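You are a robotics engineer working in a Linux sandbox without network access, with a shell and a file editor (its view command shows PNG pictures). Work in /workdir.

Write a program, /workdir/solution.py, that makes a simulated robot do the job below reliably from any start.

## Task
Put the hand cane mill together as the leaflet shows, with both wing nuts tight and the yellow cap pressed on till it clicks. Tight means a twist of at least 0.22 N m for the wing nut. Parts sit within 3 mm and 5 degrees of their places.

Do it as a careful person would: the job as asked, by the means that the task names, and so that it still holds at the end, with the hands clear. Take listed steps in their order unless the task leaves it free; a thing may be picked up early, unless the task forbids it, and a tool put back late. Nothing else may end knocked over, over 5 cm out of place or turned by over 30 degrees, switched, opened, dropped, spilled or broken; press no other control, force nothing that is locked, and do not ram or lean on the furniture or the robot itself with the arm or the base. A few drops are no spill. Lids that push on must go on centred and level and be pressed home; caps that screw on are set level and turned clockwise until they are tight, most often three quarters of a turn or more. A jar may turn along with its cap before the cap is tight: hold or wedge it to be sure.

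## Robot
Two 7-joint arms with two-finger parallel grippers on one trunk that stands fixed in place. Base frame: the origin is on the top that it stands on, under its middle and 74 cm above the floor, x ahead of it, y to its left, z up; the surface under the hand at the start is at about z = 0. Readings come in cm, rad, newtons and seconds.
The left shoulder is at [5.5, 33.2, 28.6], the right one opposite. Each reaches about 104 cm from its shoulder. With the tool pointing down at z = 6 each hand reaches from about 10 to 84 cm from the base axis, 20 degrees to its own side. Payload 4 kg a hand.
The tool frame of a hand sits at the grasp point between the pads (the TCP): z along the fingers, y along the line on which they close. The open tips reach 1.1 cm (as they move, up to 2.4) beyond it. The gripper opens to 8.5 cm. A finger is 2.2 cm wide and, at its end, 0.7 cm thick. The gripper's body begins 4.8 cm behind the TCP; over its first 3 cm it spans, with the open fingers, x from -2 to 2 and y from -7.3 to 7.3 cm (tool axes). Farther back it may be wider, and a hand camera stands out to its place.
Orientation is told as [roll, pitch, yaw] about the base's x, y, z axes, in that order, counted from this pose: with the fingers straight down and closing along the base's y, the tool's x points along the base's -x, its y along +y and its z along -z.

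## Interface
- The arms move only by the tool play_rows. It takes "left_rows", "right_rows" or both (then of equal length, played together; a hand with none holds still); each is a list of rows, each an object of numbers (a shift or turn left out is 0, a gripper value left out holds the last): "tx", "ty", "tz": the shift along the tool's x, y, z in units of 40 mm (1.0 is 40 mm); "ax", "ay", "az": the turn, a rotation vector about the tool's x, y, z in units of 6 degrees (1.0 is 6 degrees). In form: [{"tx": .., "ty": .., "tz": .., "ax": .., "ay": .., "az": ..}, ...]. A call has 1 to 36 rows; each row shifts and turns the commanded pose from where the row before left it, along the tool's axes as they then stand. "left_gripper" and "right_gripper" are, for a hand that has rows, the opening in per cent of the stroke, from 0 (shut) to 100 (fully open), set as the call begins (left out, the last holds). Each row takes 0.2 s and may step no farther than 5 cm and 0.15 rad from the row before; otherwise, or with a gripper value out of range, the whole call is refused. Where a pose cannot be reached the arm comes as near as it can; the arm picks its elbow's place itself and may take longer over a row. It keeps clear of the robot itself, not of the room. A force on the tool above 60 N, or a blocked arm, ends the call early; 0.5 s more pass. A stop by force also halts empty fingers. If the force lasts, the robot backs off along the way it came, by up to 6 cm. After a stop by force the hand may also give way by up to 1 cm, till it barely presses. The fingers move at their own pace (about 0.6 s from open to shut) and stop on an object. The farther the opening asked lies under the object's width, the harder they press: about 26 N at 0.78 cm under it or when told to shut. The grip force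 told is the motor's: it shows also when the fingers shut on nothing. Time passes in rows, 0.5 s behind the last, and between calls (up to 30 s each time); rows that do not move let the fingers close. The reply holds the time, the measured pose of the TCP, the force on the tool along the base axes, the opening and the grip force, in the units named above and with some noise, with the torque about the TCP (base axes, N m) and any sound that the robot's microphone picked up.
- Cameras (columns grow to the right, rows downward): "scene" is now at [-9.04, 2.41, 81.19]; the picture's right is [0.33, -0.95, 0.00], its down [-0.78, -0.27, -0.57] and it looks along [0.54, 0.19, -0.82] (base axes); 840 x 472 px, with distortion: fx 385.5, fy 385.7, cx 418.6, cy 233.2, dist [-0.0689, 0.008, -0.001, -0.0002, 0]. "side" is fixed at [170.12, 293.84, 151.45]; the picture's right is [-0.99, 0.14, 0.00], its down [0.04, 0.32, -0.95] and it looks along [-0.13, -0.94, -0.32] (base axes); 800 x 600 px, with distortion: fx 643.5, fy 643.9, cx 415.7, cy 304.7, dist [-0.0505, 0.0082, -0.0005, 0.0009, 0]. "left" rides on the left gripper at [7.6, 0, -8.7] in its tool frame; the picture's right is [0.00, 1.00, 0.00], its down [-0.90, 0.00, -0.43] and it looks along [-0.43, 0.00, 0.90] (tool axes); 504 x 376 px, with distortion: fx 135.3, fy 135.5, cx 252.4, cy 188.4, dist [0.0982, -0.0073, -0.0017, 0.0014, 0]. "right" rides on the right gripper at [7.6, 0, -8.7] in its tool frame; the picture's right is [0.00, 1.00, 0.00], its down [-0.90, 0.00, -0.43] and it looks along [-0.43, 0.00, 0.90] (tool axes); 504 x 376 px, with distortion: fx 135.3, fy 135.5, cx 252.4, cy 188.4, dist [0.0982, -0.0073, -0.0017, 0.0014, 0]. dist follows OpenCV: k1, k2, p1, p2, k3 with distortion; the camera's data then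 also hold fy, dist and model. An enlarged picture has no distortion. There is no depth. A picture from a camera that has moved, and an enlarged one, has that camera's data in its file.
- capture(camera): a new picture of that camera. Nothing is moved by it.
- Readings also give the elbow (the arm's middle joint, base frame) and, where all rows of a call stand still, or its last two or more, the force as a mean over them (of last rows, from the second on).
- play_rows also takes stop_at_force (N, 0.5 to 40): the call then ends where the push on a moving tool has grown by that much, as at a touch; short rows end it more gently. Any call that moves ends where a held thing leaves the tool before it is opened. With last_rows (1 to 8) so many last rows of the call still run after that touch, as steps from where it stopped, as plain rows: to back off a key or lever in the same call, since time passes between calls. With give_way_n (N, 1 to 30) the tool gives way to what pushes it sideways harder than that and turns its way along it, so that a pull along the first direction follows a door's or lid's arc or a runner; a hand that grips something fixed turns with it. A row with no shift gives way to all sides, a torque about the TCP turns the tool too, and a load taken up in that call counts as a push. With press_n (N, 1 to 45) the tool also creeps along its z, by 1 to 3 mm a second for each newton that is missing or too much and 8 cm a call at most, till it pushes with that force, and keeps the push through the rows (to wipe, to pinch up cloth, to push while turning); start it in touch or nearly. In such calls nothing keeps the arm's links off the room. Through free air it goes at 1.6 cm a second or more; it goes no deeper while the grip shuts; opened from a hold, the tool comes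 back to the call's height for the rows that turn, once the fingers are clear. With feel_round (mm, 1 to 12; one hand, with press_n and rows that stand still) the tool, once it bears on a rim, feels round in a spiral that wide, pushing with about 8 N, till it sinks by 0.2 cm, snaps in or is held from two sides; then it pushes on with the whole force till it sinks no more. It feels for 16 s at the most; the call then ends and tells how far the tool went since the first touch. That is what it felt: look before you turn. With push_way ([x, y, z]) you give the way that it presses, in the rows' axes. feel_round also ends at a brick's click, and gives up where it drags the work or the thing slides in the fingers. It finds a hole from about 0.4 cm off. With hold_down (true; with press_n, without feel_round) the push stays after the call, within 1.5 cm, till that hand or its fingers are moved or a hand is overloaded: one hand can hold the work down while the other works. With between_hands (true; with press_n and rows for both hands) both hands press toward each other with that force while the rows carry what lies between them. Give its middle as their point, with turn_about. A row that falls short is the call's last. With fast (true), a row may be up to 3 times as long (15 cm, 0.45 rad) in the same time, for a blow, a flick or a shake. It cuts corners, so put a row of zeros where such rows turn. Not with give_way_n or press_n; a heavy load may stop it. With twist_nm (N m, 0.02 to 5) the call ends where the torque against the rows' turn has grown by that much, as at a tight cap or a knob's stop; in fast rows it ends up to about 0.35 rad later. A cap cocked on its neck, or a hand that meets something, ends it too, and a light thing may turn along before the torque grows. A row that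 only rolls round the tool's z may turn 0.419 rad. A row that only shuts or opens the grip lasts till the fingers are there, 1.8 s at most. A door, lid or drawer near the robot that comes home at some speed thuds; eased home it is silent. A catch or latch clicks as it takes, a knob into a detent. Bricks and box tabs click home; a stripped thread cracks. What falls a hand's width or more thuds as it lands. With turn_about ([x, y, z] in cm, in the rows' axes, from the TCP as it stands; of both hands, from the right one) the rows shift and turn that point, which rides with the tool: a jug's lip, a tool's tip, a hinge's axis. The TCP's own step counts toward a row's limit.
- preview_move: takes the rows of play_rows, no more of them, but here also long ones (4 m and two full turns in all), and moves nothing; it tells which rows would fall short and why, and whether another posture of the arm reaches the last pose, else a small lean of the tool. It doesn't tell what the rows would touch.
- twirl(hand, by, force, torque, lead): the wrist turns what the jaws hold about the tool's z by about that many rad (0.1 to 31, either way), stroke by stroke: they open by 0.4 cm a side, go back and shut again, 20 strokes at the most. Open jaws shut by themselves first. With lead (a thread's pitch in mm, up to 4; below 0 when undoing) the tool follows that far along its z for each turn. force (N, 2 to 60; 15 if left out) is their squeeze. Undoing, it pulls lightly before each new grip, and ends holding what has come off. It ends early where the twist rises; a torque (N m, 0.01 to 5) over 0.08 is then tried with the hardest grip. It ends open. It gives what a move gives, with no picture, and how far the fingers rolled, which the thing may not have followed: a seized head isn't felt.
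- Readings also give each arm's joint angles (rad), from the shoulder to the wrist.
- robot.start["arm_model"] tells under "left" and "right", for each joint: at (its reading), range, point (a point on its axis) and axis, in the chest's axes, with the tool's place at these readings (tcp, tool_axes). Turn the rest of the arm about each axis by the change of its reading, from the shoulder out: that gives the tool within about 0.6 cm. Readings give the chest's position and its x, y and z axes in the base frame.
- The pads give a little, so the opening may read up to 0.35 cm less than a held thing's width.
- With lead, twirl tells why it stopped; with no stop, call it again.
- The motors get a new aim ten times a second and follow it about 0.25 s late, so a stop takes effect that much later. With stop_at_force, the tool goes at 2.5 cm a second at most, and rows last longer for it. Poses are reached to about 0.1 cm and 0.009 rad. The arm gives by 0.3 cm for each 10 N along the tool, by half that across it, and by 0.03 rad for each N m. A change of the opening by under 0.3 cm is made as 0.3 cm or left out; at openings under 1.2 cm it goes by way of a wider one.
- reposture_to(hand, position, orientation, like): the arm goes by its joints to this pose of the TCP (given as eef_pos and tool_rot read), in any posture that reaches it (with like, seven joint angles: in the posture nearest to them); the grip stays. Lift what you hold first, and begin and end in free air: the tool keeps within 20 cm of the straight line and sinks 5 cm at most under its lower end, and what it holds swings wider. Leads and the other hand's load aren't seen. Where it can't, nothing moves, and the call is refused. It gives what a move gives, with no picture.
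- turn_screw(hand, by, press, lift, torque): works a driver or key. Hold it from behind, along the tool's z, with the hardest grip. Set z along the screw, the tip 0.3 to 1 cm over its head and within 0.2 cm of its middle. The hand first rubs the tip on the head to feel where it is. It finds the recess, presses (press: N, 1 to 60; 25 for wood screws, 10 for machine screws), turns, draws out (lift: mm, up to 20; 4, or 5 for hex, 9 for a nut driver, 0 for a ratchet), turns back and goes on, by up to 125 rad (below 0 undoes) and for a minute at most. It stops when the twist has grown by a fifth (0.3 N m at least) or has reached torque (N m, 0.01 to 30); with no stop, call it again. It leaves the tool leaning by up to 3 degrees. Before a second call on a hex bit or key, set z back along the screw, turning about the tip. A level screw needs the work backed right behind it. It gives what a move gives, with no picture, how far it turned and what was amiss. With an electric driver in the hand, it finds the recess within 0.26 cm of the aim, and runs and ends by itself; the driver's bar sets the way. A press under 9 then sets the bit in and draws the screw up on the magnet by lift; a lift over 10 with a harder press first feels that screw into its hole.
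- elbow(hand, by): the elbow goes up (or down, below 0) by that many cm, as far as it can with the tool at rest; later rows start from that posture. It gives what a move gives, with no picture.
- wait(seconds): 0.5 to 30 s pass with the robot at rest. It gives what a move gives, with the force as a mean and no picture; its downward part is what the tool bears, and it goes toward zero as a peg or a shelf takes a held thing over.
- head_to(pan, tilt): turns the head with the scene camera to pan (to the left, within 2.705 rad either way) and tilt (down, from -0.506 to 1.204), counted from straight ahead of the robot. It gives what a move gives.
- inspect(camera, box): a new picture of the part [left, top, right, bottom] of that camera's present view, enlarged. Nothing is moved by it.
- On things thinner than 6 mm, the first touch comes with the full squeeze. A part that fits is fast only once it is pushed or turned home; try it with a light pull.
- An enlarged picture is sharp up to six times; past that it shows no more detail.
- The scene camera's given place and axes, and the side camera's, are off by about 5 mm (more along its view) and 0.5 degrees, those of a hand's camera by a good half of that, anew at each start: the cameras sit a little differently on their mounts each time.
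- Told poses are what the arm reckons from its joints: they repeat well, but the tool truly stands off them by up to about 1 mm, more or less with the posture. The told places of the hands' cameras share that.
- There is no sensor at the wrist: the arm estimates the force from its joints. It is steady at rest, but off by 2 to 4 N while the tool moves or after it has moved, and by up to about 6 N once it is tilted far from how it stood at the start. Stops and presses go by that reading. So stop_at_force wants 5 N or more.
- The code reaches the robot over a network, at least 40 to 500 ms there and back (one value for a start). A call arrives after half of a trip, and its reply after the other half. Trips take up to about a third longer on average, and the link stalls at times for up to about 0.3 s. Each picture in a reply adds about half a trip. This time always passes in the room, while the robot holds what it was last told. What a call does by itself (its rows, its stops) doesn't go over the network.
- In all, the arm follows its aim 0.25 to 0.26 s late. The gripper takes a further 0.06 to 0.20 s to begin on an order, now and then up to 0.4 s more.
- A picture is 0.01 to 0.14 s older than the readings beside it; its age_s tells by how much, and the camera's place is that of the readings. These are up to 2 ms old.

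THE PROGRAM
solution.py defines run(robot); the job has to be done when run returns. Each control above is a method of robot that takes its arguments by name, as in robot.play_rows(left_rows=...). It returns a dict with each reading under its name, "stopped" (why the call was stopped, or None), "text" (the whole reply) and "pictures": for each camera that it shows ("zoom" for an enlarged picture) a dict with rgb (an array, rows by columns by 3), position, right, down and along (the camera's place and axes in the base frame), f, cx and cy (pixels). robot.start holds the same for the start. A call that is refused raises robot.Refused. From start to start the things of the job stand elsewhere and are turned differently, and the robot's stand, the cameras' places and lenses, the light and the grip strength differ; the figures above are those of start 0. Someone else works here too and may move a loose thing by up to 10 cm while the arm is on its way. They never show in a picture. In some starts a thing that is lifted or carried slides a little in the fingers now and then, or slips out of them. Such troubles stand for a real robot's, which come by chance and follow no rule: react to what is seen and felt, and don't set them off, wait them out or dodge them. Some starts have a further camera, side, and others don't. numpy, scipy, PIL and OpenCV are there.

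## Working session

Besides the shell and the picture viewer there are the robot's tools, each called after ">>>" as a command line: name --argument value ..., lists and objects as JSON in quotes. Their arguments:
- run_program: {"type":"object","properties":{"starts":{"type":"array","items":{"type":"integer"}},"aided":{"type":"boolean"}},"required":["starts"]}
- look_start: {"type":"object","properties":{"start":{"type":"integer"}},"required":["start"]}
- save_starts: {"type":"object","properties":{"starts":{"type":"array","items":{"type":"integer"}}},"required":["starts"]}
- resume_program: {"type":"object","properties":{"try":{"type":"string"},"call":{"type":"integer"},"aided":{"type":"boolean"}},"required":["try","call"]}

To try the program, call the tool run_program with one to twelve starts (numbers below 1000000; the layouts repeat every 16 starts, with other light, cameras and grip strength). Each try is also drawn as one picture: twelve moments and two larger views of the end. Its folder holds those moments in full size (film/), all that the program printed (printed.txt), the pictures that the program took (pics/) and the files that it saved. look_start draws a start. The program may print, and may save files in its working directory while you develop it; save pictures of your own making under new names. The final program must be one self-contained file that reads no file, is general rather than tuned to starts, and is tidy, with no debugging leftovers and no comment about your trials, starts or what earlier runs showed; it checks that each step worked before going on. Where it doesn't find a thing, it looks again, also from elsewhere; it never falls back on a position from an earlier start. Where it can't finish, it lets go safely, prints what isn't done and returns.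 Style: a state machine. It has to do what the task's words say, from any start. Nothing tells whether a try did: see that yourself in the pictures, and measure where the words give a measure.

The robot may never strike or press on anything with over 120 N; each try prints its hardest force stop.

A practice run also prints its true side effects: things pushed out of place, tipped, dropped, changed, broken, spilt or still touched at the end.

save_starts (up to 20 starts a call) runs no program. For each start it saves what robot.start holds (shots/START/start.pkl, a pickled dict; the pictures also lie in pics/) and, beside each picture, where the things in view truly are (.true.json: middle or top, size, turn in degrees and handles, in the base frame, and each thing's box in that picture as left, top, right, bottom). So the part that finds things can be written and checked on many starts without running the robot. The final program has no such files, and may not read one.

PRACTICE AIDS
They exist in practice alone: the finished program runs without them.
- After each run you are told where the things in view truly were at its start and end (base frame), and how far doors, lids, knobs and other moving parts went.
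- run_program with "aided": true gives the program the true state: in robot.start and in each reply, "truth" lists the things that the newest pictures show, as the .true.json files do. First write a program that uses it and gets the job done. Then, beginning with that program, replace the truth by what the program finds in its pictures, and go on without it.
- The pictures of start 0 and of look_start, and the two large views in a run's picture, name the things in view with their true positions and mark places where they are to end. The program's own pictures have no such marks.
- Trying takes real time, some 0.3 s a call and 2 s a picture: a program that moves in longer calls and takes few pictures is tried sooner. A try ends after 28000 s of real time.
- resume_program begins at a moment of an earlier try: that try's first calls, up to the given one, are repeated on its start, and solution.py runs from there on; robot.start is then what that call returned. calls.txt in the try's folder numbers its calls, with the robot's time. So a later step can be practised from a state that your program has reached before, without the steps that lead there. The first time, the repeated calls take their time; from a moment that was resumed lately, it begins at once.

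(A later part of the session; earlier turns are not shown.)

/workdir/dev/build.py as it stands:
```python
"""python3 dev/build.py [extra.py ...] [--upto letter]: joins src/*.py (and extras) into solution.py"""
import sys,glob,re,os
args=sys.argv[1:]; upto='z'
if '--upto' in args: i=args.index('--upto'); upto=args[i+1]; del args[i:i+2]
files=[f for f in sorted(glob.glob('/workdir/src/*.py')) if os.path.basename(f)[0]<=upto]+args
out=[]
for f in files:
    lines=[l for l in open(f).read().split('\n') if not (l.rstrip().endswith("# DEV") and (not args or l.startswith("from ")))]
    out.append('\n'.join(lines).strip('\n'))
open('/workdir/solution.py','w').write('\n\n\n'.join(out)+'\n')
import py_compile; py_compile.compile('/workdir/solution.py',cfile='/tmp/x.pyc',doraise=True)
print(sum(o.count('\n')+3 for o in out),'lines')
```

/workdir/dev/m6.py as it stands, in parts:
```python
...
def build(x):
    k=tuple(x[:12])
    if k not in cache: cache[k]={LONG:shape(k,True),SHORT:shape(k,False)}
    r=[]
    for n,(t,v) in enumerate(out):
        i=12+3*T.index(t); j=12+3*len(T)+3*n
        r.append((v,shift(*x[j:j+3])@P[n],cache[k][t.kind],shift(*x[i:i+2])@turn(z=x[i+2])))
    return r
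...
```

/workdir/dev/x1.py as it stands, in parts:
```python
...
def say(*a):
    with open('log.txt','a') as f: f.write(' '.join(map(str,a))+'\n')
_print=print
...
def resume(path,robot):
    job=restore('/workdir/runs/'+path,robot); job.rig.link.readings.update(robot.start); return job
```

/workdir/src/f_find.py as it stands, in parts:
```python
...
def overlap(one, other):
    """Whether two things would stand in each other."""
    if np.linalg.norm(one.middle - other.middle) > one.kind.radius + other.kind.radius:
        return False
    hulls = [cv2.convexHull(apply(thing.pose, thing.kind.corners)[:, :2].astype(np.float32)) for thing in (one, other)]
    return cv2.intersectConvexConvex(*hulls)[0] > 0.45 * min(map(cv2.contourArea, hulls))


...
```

>>> run_program --starts '[0,1,3,5]'

```text
start 0: the program crashed; ended at 142 s after 39 calls; force stops 0; side effects: none; picture: runs/030_start0/film.png
truly, at the start (base frame, cm): flanged bush middle [50.0, 9.6, 1.3], turned 90.0 degrees; flanged bush middle [52.0, 2.1, 1.3], turned -7.0 degrees; flanged bush middle [61.3, -17.1, 1.3], turned 77.0 degrees; flanged bush middle [59.4, 11.9, 1.3], turned 27.0 degrees; flanged bush middle [56.0, -8.6, 1.3], turned 155.0 degrees; flanged bush middle [54.8, -12.9, 1.3], turned -75.0 degrees; short-shaft roller middle [28.8, 17.4, 7.7], turned -63.0 degrees; gear middle [59.6, 39.8, 1.2], turned 71.0 degrees; long-shaft roller middle [20.5, 19.5, 9.4], turned 99.0 degrees; gear middle [29.5, 37.2, 1.2], turned 6.0 degrees; short-shaft roller middle [43.8, -14.6, 2.6], turned -98.0 degrees; gear middle [35.5, 59.5, 1.2], turned 158.0 degrees; bearing plate middle [51.4, 31.7, 0.7], turned 94.0 degrees; crank middle [53.2, 69.4, 3.9], turned 132.0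 degrees; cane guide middle [50.1, 60.0, 4.5], turned 171.0 degrees; wing nut middle [41.2, 44.0, 0.7], turned -136.0 degrees
truly, at the end (base frame, cm): flanged bush middle [50.0, 9.6, 1.3], turned 90.0 degrees; flanged bush middle [52.0, 2.1, 1.3], turned -7.0 degrees; flanged bush middle [61.3, -17.1, 1.3], turned 77.0 degrees; flanged bush middle [59.4, 11.9, 1.3], turned 27.0 degrees; flanged bush middle [56.0, -8.6, 1.3], turned 155.0 degrees; flanged bush middle [54.8, -12.9, 1.3], turned -75.0 degrees; short-shaft roller middle [28.8, 17.4, 7.7], turned -63.0 degrees; gear middle [59.6, 39.8, 1.2], turned 71.0 degrees; long-shaft roller middle [20.5, 19.5, 9.4], turned 99.0 degrees; gear middle [29.5, 37.2, 1.2], turned 6.0 degrees; short-shaft roller middle [43.8, -14.6, 2.6], turned -98.0 degrees; gear middle [35.5, 59.5, 1.2], turned 158.0 degrees; bearing plate middle [51.4, 31.7, 0.7], turned 94.0 degrees; crank middle [53.2, 69.4, 3.9], turned 132.0 degrees; cane guide middle [50.1, 60.0, 4.5], turned 171.0 degrees; wing nut middle [41.2, 44.0, 0.7], turned -136.0 degrees
Traceback (most recent call last):
  File "solution.py", line 1683, in run
    job.run(job.survey)
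    ~~~~~~~^^^^^^^^^^^^
  File "solution.py", line 1575, in run
    state = state()
  File "solution.py", line 1602, in pick
    self.rig.take(self.thing, self.leg)
    ~~~~~~~~~~~~~^^^^^^^^^^^^^^^^^^^^^^
  File "solution.py", line 1389, in take
    self.sight(arm, thing)
    ~~~~~~~~~~^^^^^^^^^^^^
  File "solution.py", line 1380, in sight
    log(self, "sight", view, [(thing.kind.shape, pose)], support, delta(thing.pose, pose))  # DEV
    ~~~^^^^^^^^^^^^^^^^^^^^^^^^^^^^^^^^^^^^^^^^^^^^^^^^^^^^^^^^^^^^^^^^^^^^^^^^^^^^^^^^^^^
  File "solution.py", line 1729, in log
    say(rig.link.n,what,*map(fmt,values))
    ~~~^^^^^^^^^^^^^^^^^^^^^^^^^^^^^^^^^^
  File "solution.py", line 1720, in fmt
    if isinstance(x,np.ndarray): return '['+' '.join(f'{v:.2f}'.replace('0.','.',abs(v)<1) if abs(v)<1 else f'{v:.1f}' for v in x)+']'
                                            ~~~~~~~~^^^^^^^^^^^^^^^^^^^^^^^^^^^^^^^^^^^^^^^^^^^^^^^^^^^^^^^^^^^^^^^^^^^^^^^^^^^^^^
  File "solution.py", line 1720, in <genexpr>
    if isinstance(x,np.ndarray): return '['+' '.join(f'{v:.2f}'.replace('0.','.',abs(v)<1) if abs(v)<1 else f'{v:.1f}' for v in x)+']'
                                                     ~~~~~~~~~~~~~~~~~~^^^^^^^^^^^^^^^^^^^
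TypeError: 'numpy.bool' object cannot be interpreted as an integer

start 1: the program crashed; ended at 137 s after 45 calls; force stops 0; side effects: none; picture: runs/030_start1/film.png
truly, at the start (base frame, cm): flanged bush middle [23.2, -32.0, 1.3], turned -171.0 degrees; flanged bush middle [33.4, -20.5, 1.3], turned 101.0 degrees; flanged bush middle [29.2, -5.2, 1.3], turned -36.0 degrees; flanged bush middle [13.3, -23.3, 1.3], turned 6.0 degrees; flanged bush middle [15.9, 5.4, 1.3], turned 118.0 degrees; flanged bush middle [23.4, -27.9, 1.3], turned -86.0 degrees; short-shaft roller middle [17.0, 18.7, 7.7], turned 111.0 degrees; gear middle [54.7, 4.4, 1.2], turned -128.0 degrees; long-shaft roller middle [44.9, -6.2, 9.4], turned -173.0 degrees; gear middle [70.0, 17.2, 1.2], turned 131.0 degrees; short-shaft roller middle [25.9, -18.1, 2.6], turned -126.0 degrees; gear middle [57.2, 49.9, 1.2], turned 84.0 degrees; bearing plate middle [40.1, 24.7, 0.7], turned -139.0 degrees; crank middle [64.1, 43.6, 3.9], turned -112.0 degrees; cane guide middle [54.9, 37.6, 4.5], turned 140.0 degrees; wing nut middle [87.6, 33.4, 0.7], turned 39.0 degrees
truly, at the end (base frame, cm): flanged bush middle [23.2, -32.0, 1.3], turned -171.0 degrees; flanged bush middle [33.4, -20.5, 1.3], turned 101.0 degrees; flanged bush middle [29.2, -5.2, 1.3], turned -36.0 degrees; flanged bush middle [13.3, -23.3, 1.3], turned 6.0 degrees; flanged bush middle [15.9, 5.4, 1.3], turned 118.0 degrees; flanged bush middle [23.4, -27.9, 1.3], turned -86.0 degrees; short-shaft roller middle [17.0, 18.7, 7.7], turned 111.0 degrees; gear middle [54.7, 4.4, 1.2], turned -128.0 degrees; long-shaft roller middle [44.9, -6.2, 9.4], turned -173.0 degrees; gear middle [70.0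, 17.2, 1.2], turned 131.0 degrees; short-shaft roller middle [25.9, -18.1, 2.6], turned -126.0 degrees; gear middle [57.2, 49.9, 1.2], turned 84.0 degrees; bearing plate middle [40.1, 24.7, 0.7], turned -139.0 degrees; crank middle [64.1, 43.6, 3.9], turned -112.0 degrees; cane guide middle [54.9, 37.6, 4.5], turned 140.0 degrees; wing nut middle [87.6, 33.4, 0.7], turned 39.0 degrees
Traceback (most recent call last):
  File "solution.py", line 1683, in run
    job.run(job.survey)
    ~~~~~~~^^^^^^^^^^^^
  File "solution.py", line 1575, in run
    state = state()
  File "solution.py", line 1602, in pick
    self.rig.take(self.thing, self.leg)
    ~~~~~~~~~~~~~^^^^^^^^^^^^^^^^^^^^^^
  File "solution.py", line 1389, in take
    self.sight(arm, thing)
    ~~~~~~~~~~^^^^^^^^^^^^
  File "solution.py", line 1380, in sight
    log(self, "sight", view, [(thing.kind.shape, pose)], support, delta(thing.pose, pose))  # DEV
    ~~~^^^^^^^^^^^^^^^^^^^^^^^^^^^^^^^^^^^^^^^^^^^^^^^^^^^^^^^^^^^^^^^^^^^^^^^^^^^^^^^^^^^
  File "solution.py", line 1729, in log
    say(rig.link.n,what,*map(fmt,values))
    ~~~^^^^^^^^^^^^^^^^^^^^^^^^^^^^^^^^^^
  File "solution.py", line 1720, in fmt
    if isinstance(x,np.ndarray): return '['+' '.join(f'{v:.2f}'.replace('0.','.',abs(v)<1) if abs(v)<1 else f'{v:.1f}' for v in x)+']'
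                                            ~~~~~~~~^^^^^^^^^^^^^^^^^^^^^^^^^^^^^^^^^^^^^^^^^^^^^^^^^^^^^^^^^^^^^^^^^^^^^^^^^^^^^^
  File "solution.py", line 1720, in <genexpr>
    if isinstance(x,np.ndarray): return '['+' '.join(f'{v:.2f}'.replace('0.','.',abs(v)<1) if abs(v)<1 else f'{v:.1f}' for v in x)+']'
                                                     ~~~~~~~~~~~~~~~~~~^^^^^^^^^^^^^^^^^^^
TypeError: 'numpy.bool' object cannot be interpreted as an integer

start 3: the program crashed; ended at 142 s after 46 calls; force stops 0; side effects: none; picture: runs/030_start3/film.png
truly, at the start (base frame, cm): flanged bush middle [48.0, 12.2, 1.3], turned -68.0 degrees; flanged bush middle [41.2, 7.6, 1.3], turned 126.0 degrees; flanged bush middle [46.1, -23.0, 1.3], turned -33.0 degrees; flanged bush middle [16.3, 1.9, 1.3], turned -48.0 degrees; flanged bush middle [50.1, -15.8, 1.3], turned -103.0 degrees; flanged bush middle [15.5, -26.1, 1.3], turned -96.0 degrees; short-shaft roller middle [35.8, -9.9, 7.7], turned -76.0 degrees; gear middle [41.4, 54.7, 1.2], turned -180.0 degrees; long-shaft roller middle [16.2, 18.1, 9.4], turned 100.0 degrees; gear middle [32.8, 65.2, 1.2], turned -100.0 degrees; short-shaft roller middle [46.8, -6.9, 7.7], turned -102.0 degrees; gear middle [16.1, 27.6, 1.2], turned -172.0 degrees; bearing plate middle [42.6, 35.2, 0.7], turned 88.0 degrees; crank middle [18.9, 40.0, 3.9], turned -67.0 degrees; cane guide middle [30.8, 57.7, 4.5], turned -1.0 degrees; wing nut middle [21.7, 71.1, 0.7], turned 38.0 degrees
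truly, at the end (base frame, cm): flanged bush middle [48.0, 12.2, 1.3], turned -68.0 degrees; flanged bush middle [41.2, 7.6, 1.3], turned 126.0 degrees; flanged bush middle [46.1, -23.0, 1.3], turned -33.0 degrees; flanged bush middle [16.3, 1.9, 1.3], turned -48.0 degrees; flanged bush middle [50.1, -15.8, 1.3], turned -103.0 degrees; flanged bush middle [15.5, -26.1, 1.3], turned -96.0 degrees; short-shaft roller middle [35.8, -9.9, 7.7], turned -76.0 degrees; gear middle [41.4, 54.7, 1.2], turned -180.0 degrees; long-shaft roller middle [16.2, 18.1, 9.4], turned 100.0 degrees; gear middle [32.8, 65.2, 1.2], turned -100.0 degrees; short-shaft roller middle [46.8, -6.9, 7.7], turned -102.0 degrees; gear middle [16.1, 27.6, 1.2], turned -172.0 degrees; bearing plate middle [42.6, 35.2, 0.7], turned 88.0 degrees; crank middle [18.9, 40.0, 3.9], turned -67.0 degrees; cane guide middle [30.8, 57.7, 4.5], turned -1.0 degrees; wing nut middle [21.7, 71.1, 0.7], turned 38.0 degrees
Traceback (most recent call last):
  File "solution.py", line 1683, in run
    job.run(job.survey)
    ~~~~~~~^^^^^^^^^^^^
  File "solution.py", line 1575, in run
    state = state()
  File "solution.py", line 1602, in pick
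    self.rig.take(self.thing, self.leg)
    ~~~~~~~~~~~~~^^^^^^^^^^^^^^^^^^^^^^
  File "solution.py", line 1389, in take
    self.sight(arm, thing)
    ~~~~~~~~~~^^^^^^^^^^^^
  File "solution.py", line 1380, in sight
    log(self, "sight", view, [(thing.kind.shape, pose)], support, delta(thing.pose, pose))  # DEV
    ~~~^^^^^^^^^^^^^^^^^^^^^^^^^^^^^^^^^^^^^^^^^^^^^^^^^^^^^^^^^^^^^^^^^^^^^^^^^^^^^^^^^^^
  File "solution.py", line 1729, in log
    say(rig.link.n,what,*map(fmt,values))
    ~~~^^^^^^^^^^^^^^^^^^^^^^^^^^^^^^^^^^
  File "solution.py", line 1720, in fmt
    if isinstance(x,np.ndarray): return '['+' '.join(f'{v:.2f}'.replace('0.','.',abs(v)<1) if abs(v)<1 else f'{v:.1f}' for v in x)+']'
                                            ~~~~~~~~^^^^^^^^^^^^^^^^^^^^^^^^^^^^^^^^^^^^^^^^^^^^^^^^^^^^^^^^^^^^^^^^^^^^^^^^^^^^^^
  File "solution.py", line 1720, in <genexpr>
    if isinstance(x,np.ndarray): return '['+' '.join(f'{v:.2f}'.replace('0.','.',abs(v)<1) if abs(v)<1 else f'{v:.1f}' for v in x)+']'
                                                     ~~~~~~~~~~~~~~~~~~^^^^^^^^^^^^^^^^^^^
TypeError: 'numpy.bool' object cannot be interpreted as an integer

start 5: the program crashed; ended at 121 s after 35 calls; force stops 0; side effects: none; picture: runs/030_start5/film.png
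truly, at the start (base frame, cm): flanged bush middle [61.4, -5.0, 1.3], turned 93.0 degrees; flanged bush middle [31.0, 21.1, 1.3], turned -146.0 degrees; flanged bush middle [62.8, 28.7, 1.3], turned -120.0 degrees; flanged bush middle [48.5, 5.2, 1.3], turned -77.0 degrees; flanged bush middle [50.4, 22.5, 1.3], turned 51.0 degrees; flanged bush middle [57.7, 5.4, 1.3], turned -141.0 degrees; short-shaft roller middle [45.5, -29.6, 2.6], turned 7.0 degrees; gear middle [43.7, 45.3, 1.2], turned 43.0 degrees; long-shaft roller middle [25.2, 7.4, 9.4], turned 86.0 degrees; gear middle [31.8, 34.8, 1.2], turned -89.0 degrees; short-shaft roller middle [54.5, -10.1, 7.7], turned -21.0 degrees; gear middle [53.9, 74.1, 1.2], turned -67.0 degrees; bearing plate middle [56.5, 25.0, 0.7], turned 90.0 degrees; crank middle [36.8, 65.0, 3.9], turned 111.0 degrees; cane guide middle [47.2, 56.0, 4.5], turned -154.0 degrees; wing nut middle [32.9, 76.9, 0.7], turned -106.0 degrees
truly, at the end (base frame, cm): flanged bush middle [61.4, -5.0, 1.3], turned 93.0 degrees; flanged bush middle [31.0, 21.1, 1.3], turned -146.0 degrees; flanged bush middle [62.8, 28.7, 1.3], turned -120.0 degrees; flanged bush middle [48.5, 5.2, 1.3], turned -77.0 degrees; flanged bush middle [50.4, 22.5, 1.3], turned 51.0 degrees; flanged bush middle [57.7, 5.4, 1.3], turned -141.0 degrees; short-shaft roller middle [45.5, -29.6, 2.6], turned 7.0 degrees; gear middle [43.7, 45.3, 1.2], turned 43.0 degrees; long-shaft roller middle [25.2, 7.4, 9.4], turned 86.0 degrees; gear middle [31.8, 34.8, 1.2], turned -89.0 degrees; short-shaft roller middle [54.5, -10.1, 7.7], turned -21.0 degrees; gear middle [53.9, 74.1, 1.2], turned -67.0 degrees; bearing plate middle [56.5, 25.0, 0.7], turned 90.0 degrees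; crank middle [36.8, 65.0, 3.9], turned 111.0 degrees; cane guide middle [47.2, 56.0, 4.5], turned -154.0 degrees; wing nut middle [32.9, 76.9, 0.7], turned -106.0 degrees
Traceback (most recent call last):
  File "solution.py", line 1683, in run
    job.run(job.survey)
    ~~~~~~~^^^^^^^^^^^^
  File "solution.py", line 1575, in run
    state = state()
  File "solution.py", line 1582, in survey
    self.rig.survey()
    ~~~~~~~~~~~~~~~^^
  File "solution.py", line 1230, in survey
    self.recognise(views, world.missing())
    ~~~~~~~~~~~~~~^^^^^^^^^^^^^^^^^^^^^^^^
  File "solution.py", line 1263, in recognise
    for thing in choose(views, pool, wanted, known):
                 ~~~~~~^^^^^^^^^^^^^^^^^^^^^^^^^^^^
  File "solution.py", line 910, in choose
    found.append(max(rivals(pool[0], pool), key=lambda thing: (edge_hits(near, *thing.body) - 0.5).sum()))
                 ~~~^^^^^^^^^^^^^^^^^^^^^^^^^^^^^^^^^^^^^^^^^^^^^^^^^^^^^^^^^^^^^^^^^^^^^^^^^^^^^^^^^^^^^
ValueError: max() iterable argument is empty
```

```bash
cd /workdir && python3 - <<'E'
s=open('dev/x1.py').read()
s=s.replace(".replace('0.','.',abs(v)<1)",".replace('0.','.',1)")
s+='''def guarded(f,robot):
    import traceback
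    try: f(robot)
    except Exception as e: say(traceback.format_exc()); _print('CRASH',repr(e)[:200])
_run=run
def run(robot): guarded(_run,robot)
'''
open('dev/x1.py','w').write(s)
s=open('src/f_find.py').read()
s=s.replace('''    if np.linalg.norm(one.middle - other.middle) > one.kind.radius + other.kind.radius:
        return False
''','''    apart = np.linalg.norm(one.middle - other.middle)
    if not 1.0 < apart < one.kind.radius + other.kind.radius:
        return apart <= 1.0
''')
open('src/f_find.py','w').write(s)
E
cat > dev/r.py <<'E'
def run(robot):
    def f(robot):
        job=resume(JOB,robot); job.run(job.choose)
    guarded(f,robot)
E
cat > dev/res.sh <<'E'
#!/bin/bash
# dev/res.sh try call : build a solution that resumes the job snapshot
echo "JOB='$1/job$(printf %03d $2).pkl'" > /tmp/job.py; python3 /workdir/dev/build.py dev/hooks.py dev/x1.py /tmp/job.py dev/r.py
E
chmod +x dev/res.sh; cat runs/030_start{0,1,3}/log.txt; cat dev/truth.py; dev/res.sh 030_start0 $(ls runs/030_start0 | sed -n 's/job0*\([0-9]*\).pkl/\1/p')
```

```text
3 base 0.81
37 survey 14 18 [] [0.92, 0.96]
37 CHOOSE 0 bush 0.00 ('right', 0, 0, None)
4 base 0.87
43 survey 17 18 [] [0.88, 0.92]
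43 CHOOSE 0 bush 0.20 ('left', 0, 0, None)
4 base 0.85
44 survey 16 18 [] [0.9, 0.91]
44 CHOOSE 0 bush 0.00 ('right', 0, 0, None)
import json,glob,math,numpy as np
BASES={0:(40,25,90),1:(39.7,10.6,45),2:(40,25,90),3:(30,25,90),4:(40,25,90),5:(40,25,90),6:(20,25,90),7:(30,25,90),8:(40,25,90),9:(40,25,90),10:(40,25,90),11:(20,25,90),12:(40,25,90),13:(35,20,90),14:(30,25,90),15:(30,25,90)}
def truth(s):
    seen={}
    for f in sorted(glob.glob(f'/workdir/shots/{s%16}/pics/*.true.json')):
        for it in json.load(open(f))['things']: seen[(it['name'],tuple(it['centre']))]=it
    return list(seen.values())
1759 lines
```

>>> resume_program --try "030_start0" --call 37

```text
start 0: the program ran to its end; ended at 549 s after 173 calls; force stops 0; side effects: none; picture: runs/031_start0/film.png
truly, at the start (base frame, cm): flanged bush middle [50.0, 9.6, 1.3], turned 90.0 degrees; flanged bush middle [52.0, 2.1, 1.3], turned -7.0 degrees; flanged bush middle [61.3, -17.1, 1.3], turned 77.0 degrees; flanged bush middle [59.4, 11.9, 1.3], turned 27.0 degrees; flanged bush middle [56.0, -8.6, 1.3], turned 155.0 degrees; flanged bush middle [54.8, -12.9, 1.3], turned -75.0 degrees; short-shaft roller middle [28.8, 17.4, 7.7], turned -63.0 degrees; gear middle [59.6, 39.8, 1.2], turned 71.0 degrees; long-shaft roller middle [20.5, 19.5, 9.4], turned 99.0 degrees; gear middle [29.5, 37.2, 1.2], turned 6.0 degrees; short-shaft roller middle [43.8, -14.6, 2.6], turned -98.0 degrees; gear middle [35.5, 59.5, 1.2], turned 158.0 degrees; bearing plate middle [51.4, 31.7, 0.7], turned 94.0 degrees; crank middle [53.2, 69.4, 3.9], turned 132.0 degrees; cane guide middle [50.1, 60.0, 4.5], turned 171.0 degrees; wing nut middle [41.2, 44.0, 0.7], turned -136.0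 degrees
truly, at the end (base frame, cm): flanged bush middle [39.9, 30.5, 4.6], turned -11.0 degrees; flanged bush middle [40.0, 25.0, 4.6], turned 32.0 degrees; flanged bush middle [62.3, 11.1, 1.3], turned -131.0 degrees; flanged bush middle [40.0, 19.5, 4.6], turned 158.0 degrees; flanged bush middle [56.0, -8.6, 1.3], turned 155.0 degrees; flanged bush middle [54.8, -12.9, 1.3], turned -75.0 degrees; short-shaft roller middle [40.1, 19.6, 11.5], turned 41.0 degrees; gear middle [59.6, 39.8, 1.2], turned 71.0 degrees; long-shaft roller middle [40.0, 25.1, 13.2], turned 30.0 degrees; gear middle [29.5, 37.2, 1.2], turned 6.0 degrees; short-shaft roller middle [40.0, 30.5, 11.5], turned 1.0 degrees; gear middle [35.5, 59.5, 1.2], turned 158.0 degrees; bearing plate middle [51.3, 31.7, 0.7], turned 95.0 degrees; crank middle [53.2, 69.4, 3.9], turned 132.0 degrees; cane guide middle [44.5, 22.3, 7.7], turned 90.0 degrees; wing nut middle [41.2, 44.0, 0.7], turned -136.0 degrees
strayed [ 20.33   2.88 -10.44] [-0.18  0.22 -1.04] [ 0.17  0.76 -0.41  1.36  0.28  1.15 -0.89] (array([-0.24,  0.56,  1.89,  0.21,  0.97,  0.4 ]), np.float64(0.6299785070475858))
Setback: the left arm did not get there (stopped in row 16 (left hand): the held thing left the tool; the comm
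strayed [-15.17  -0.     0.07] [-0.01  1.52  0.37] [ 0.79  0.87 -0.34  0.74  0.07  1.89  2.19] (array([-1.67,  1.  ,  1.64,  1.16,  1.39,  0.49]), np.float64(0.6146431568068911))
Setback: the left arm did not get there (None)
strayed [-23.74   9.51  -7.69] [-0.31  1.28  0.31] [ 1.17  0.58  0.27  0.92 -0.03  2.05  2.12] (array([-1.67,  1.  ,  1.64,  1.16,  1.39,  0.49]), np.float64(0.6146431568068911))
Setback: the left arm did not get there (None)
strayed [-24.35  10.33  -8.15] [-0.33  1.26  0.3 ] [ 1.21  0.56  0.34  0.94 -0.03  2.05  2.12] (array([-1.67,  1.  ,  1.64,  1.16,  1.39,  0.49]), np.float64(0.6146431568068911))
Setback: the left arm did not get there (None)
Setback: the plate could not be reached
Setback: the plate could not be reached
Setback: the plate could not be reached
Setback: the plate is not in the fingers
Not fitted: plate, bush, bush, bush, wing nut, wing nut, gear, gear, gear, crank, cap
```

```bash
cd /workdir && cut -c1-150 runs/031_start0/log.txt
```

```text
37 CHOOSE 0 bush 0.00 ('right', 0, 0, None)
39 sight 0.91 [.00 -.00 .00 .00 .00 -.00]
40 down [-.02 .04 .02 -.00 -.00 -.54]
43 check 0.90 [.02 .03 -.04 -.24 .16 .36] 3.19 -0.90
45 check 0.93 [.02 -.00 -.03 -.33 -.31 .27] 3.19 -2.00
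45 aim 0.94 [-.04 .02 -.03 -.00 .00 .11]
49 line 3 [-.05 .01 -.01 .42 .57 -.33]
50 lower True 0.09
53 sits 0.91 [.04 .04 .10 -.26 -.12 -.15]
53 CHOOSE 1 bush 0.24 ('left', 2, 0, None)
57 sight 0.89 [.02 .06 -.00 .00 .00 -.00]
58 down [.04 .06 -.05 -.05 .28 -.23]
61 check 0.91 [-.02 -.06 -.01 .55 -2.1 -.58] 2.94 -0.10
63 check 0.91 [.01 -.00 -.01 -.05 .18 -.15] 2.94 -0.90
63 aim 0.87 [-.09 -.01 -.02 .00 -.00 -.09]
65 line 2 [-.01 .01 .00 .39 -.18 .38]
66 lower True -0.01
69 sits 0.95 [.09 .01 .07 -.08 -.17 -1.1]
69 CHOOSE 2 bush 0.24 ('left', 2, 0, None)
71 sight 0.90 [-.05 .01 .00 -.00 -.00 .00]
72 down [.00 .01 -.06 .23 -.36 -.42]
75 check 0.92 [-.06 -.00 .04 -.63 -2.2 1.0] 2.94 -2.20
76 * 221.0 stopped in row 16 (left hand): the held thing left the tool; the commanded pose is now the measured one
! strayed [ 20.33   2.88 -10.44] [-0.18  0.22 -1.04] [ 0.17  0.76 -0.41  1.36  0.28  1.15 -0.89] (array([-0.24,  0.56,  1.89,  0.21,  0.97,  0.4 ]), n
! Setback: the left arm did not get there (stopped in row 16 (left hand): the held thing left the tool; the commanded pose is now the measured one)
80 seek 0.00 [54.9 12.4 .00] []
80 CHOOSE 2 bush 0.24 ('right', 1, 0, None)
83 sight 0.87 [.03 -.03 .00 -.00 -.00 .00]
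84 down [.07 -.06 .01 -.04 .27 -.09]
87 check 0.88 [-.01 .01 -.06 -.16 -.37 -.74] 3.16 -1.30
89 check 0.89 [.01 -.00 -.01 .04 .11 -.03] 3.13 -0.20
89 aim 0.90 [-.06 -.02 -.11 .00 -.00 .32]
91 line 2 [-.03 -.02 .12 .44 -.33 .22]
92 lower True 0.16
95 sits 0.89 [.01 -.02 .20 -.28 .17 .64]
95 CHOOSE 3 cane guide 0.03 ('left', 0, 0, None)
99 sight 0.86 [.04 .03 .00 .00 .00 .12]
100 down [.02 .01 .01 -.34 -.25 .07]
103 check 0.92 [-.03 .02 .04 -.51 .02 -.06] 2.20 -1.40
105 check 0.96 [-.01 -.02 .02 .47 .59 -.10] 2.20 -1.50
105 aim 0.78 [-.03 -.01 -.07 .00 -.00 .08]
106 line 1 [-.02 .01 .03 .61 .46 -.31]
107 lower True 0.02
110 sits 0.97 [.08 .01 -.02 .81 -.02 -.05]
110 CHOOSE 4 long roller 0.24 ('right', 1, 0, None)
114 sight 0.70 [.04 .04 .00 .00 -.00 -.00]
115 down [.05 .05 -.01 -.19 -.01 .11]
118 check 0.74 [.04 .02 .01 -.21 .09 -.29] 0.99 -5.50
120 check 0.78 [.06 .00 -.05 .13 -.56 -.30] 0.99 -4.60
120 aim 0.89 [.04 -.03 -.04 .00 .00 .12]
124 line 3 [-.11 .07 .01 -.41 -.23 .20]
125 lower True 0.12
128 sits 0.77 [.01 .11 .28 .06 -.34 -.93]
128 CHOOSE 5 short roller 0.00 ('right', 0, 0, None)
130 sight 0.73 [.09 -.02 -.00 -.00 -.00 .00]
131 down [-.09 .09 .03 -.20 .30 .09]
134 check 0.79 [.03 .09 -.00 .27 -.14 -.64] 1.15 -5.50
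137 check 0.76 [-.01 -.01 .01 -.46 .48 1.2] 1.15 -4.90
137 aim 0.84 [.05 .01 .06 -.00 .00 -.12]
141 line 3 [-.04 -.04 .10 -.43 .28 -.39]
142 lower True -0.06
145 sits 0.76 [-.05 .01 .02 -.30 .32 -2.4]
145 CHOOSE 6 short roller 6.24 ('left', 5, 1, 0)
149 sight 0.62 [-.04 .09 .00 .00 .00 -.80]
150 down [-.01 .01 -.05 -.50 -.26 .03]
153 check 0.52 [.14 -.03 -.09 .24 7.6 .22] 5.12 -6.70
! strayed [-15.17  -0.     0.07] [-0.01  1.52  0.37] [ 0.79  0.87 -0.34  0.74  0.07  1.89  2.19] (array([-1.67,  1.  ,  1.64,  1.16,  1.39,  0.49]), n
! Setback: the left arm did not get there (None)
! strayed [-23.74   9.51  -7.69] [-0.31  1.28  0.31] [ 1.17  0.58  0.27  0.92 -0.03  2.05  2.12] (array([-1.67,  1.  ,  1.64,  1.16,  1.39,  0.49]), n
! Setback: the left arm did not get there (None)
! strayed [-24.35  10.33  -8.15] [-0.33  1.26  0.3 ] [ 1.21  0.56  0.34  0.94 -0.03  2.05  2.12] (array([-1.67,  1.  ,  1.64,  1.16,  1.39,  0.49]), n
! Setback: the left arm did not get there (None)
159 check 0.62 [.01 .06 .00 .51 .14 -1.8] 5.12 -5.20
163 line 3 [-.02 -.03 .03 -.41 -.11 .15]
164 lower True 1.93
167 sight 0.81 [.09 .04 .00 -.00 -.00 -.00]
167 CHOOSE 6 short roller 0.00 ('left', 0, 0, None)
169 sight 0.69 [-.07 .01 .00 .00 .00 .00]
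170 down [.02 .05 -.01 .04 -.20 -.32]
173 check 0.71 [-.06 .01 .06 -.30 .17 .53] 0.99 -5.60
175 check 0.69 [.03 .03 .03 .68 -.85 -.68] 0.99 -5.80
175 aim 0.77 [-.06 .10 .15 -.00 .00 .42]
179 line 3 [-.01 -.05 .02 .88 -.06 .18]
180 lower True -0.19
183 sits 0.76 [.05 -.07 -.13 .07 -.64 4.2]
183 CHOOSE 7 plate 5.10 ('left', 3, 0, None)
186 sight 0.97 [-.03 .00 -.00 .00 .00 -.23]
187 down [.00 .02 2.6 -.03 .40 -.21]
! Setback: the plate could not be reached
190 seek 0.00 [51.3 31.7 .00] []
190 CHOOSE 7 plate 5.11 ('left', 4, 0, None)
192 sight 0.89 [.12 .08 -.00 .00 .00 -.05]
193 down [-.03 .00 2.7 -.01 .20 -.21]
! Setback: the plate could not be reached
196 seek 0.00 [51.4 31.7 .00] []
196 CHOOSE 7 plate 8.11 ('left', 3, 0, None)
198 sight 0.96 [-.02 -.07 -.00 .00 .00 -.22]
199 down [.03 -.03 2.7 -.53 .36 .14]
! Setback: the plate could not be reached
202 seek 0.00 [51.3 31.7 .00] []
202 CHOOSE 7 plate 8.11 ('left', 4, 0, None)
204 sight 0.89 [.07 .08 -.00 .00 .00 -.21]
205 down [.18 -.00 .08 .27 .42 -.22]
207 * 538.3 stopped in row 5 (left hand): the held thing left the tool; the commanded pose is now the measured one
! Setback: the plate is not in the fingers
209 seek 0.00 [51.4 31.8 .00] []
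209 CHOOSE 7 plate inf ('left', 0, 0, None)
! Not fitted: plate, bush, bush, bush, wing nut, wing nut, gear, gear, gear, crank, cap
```

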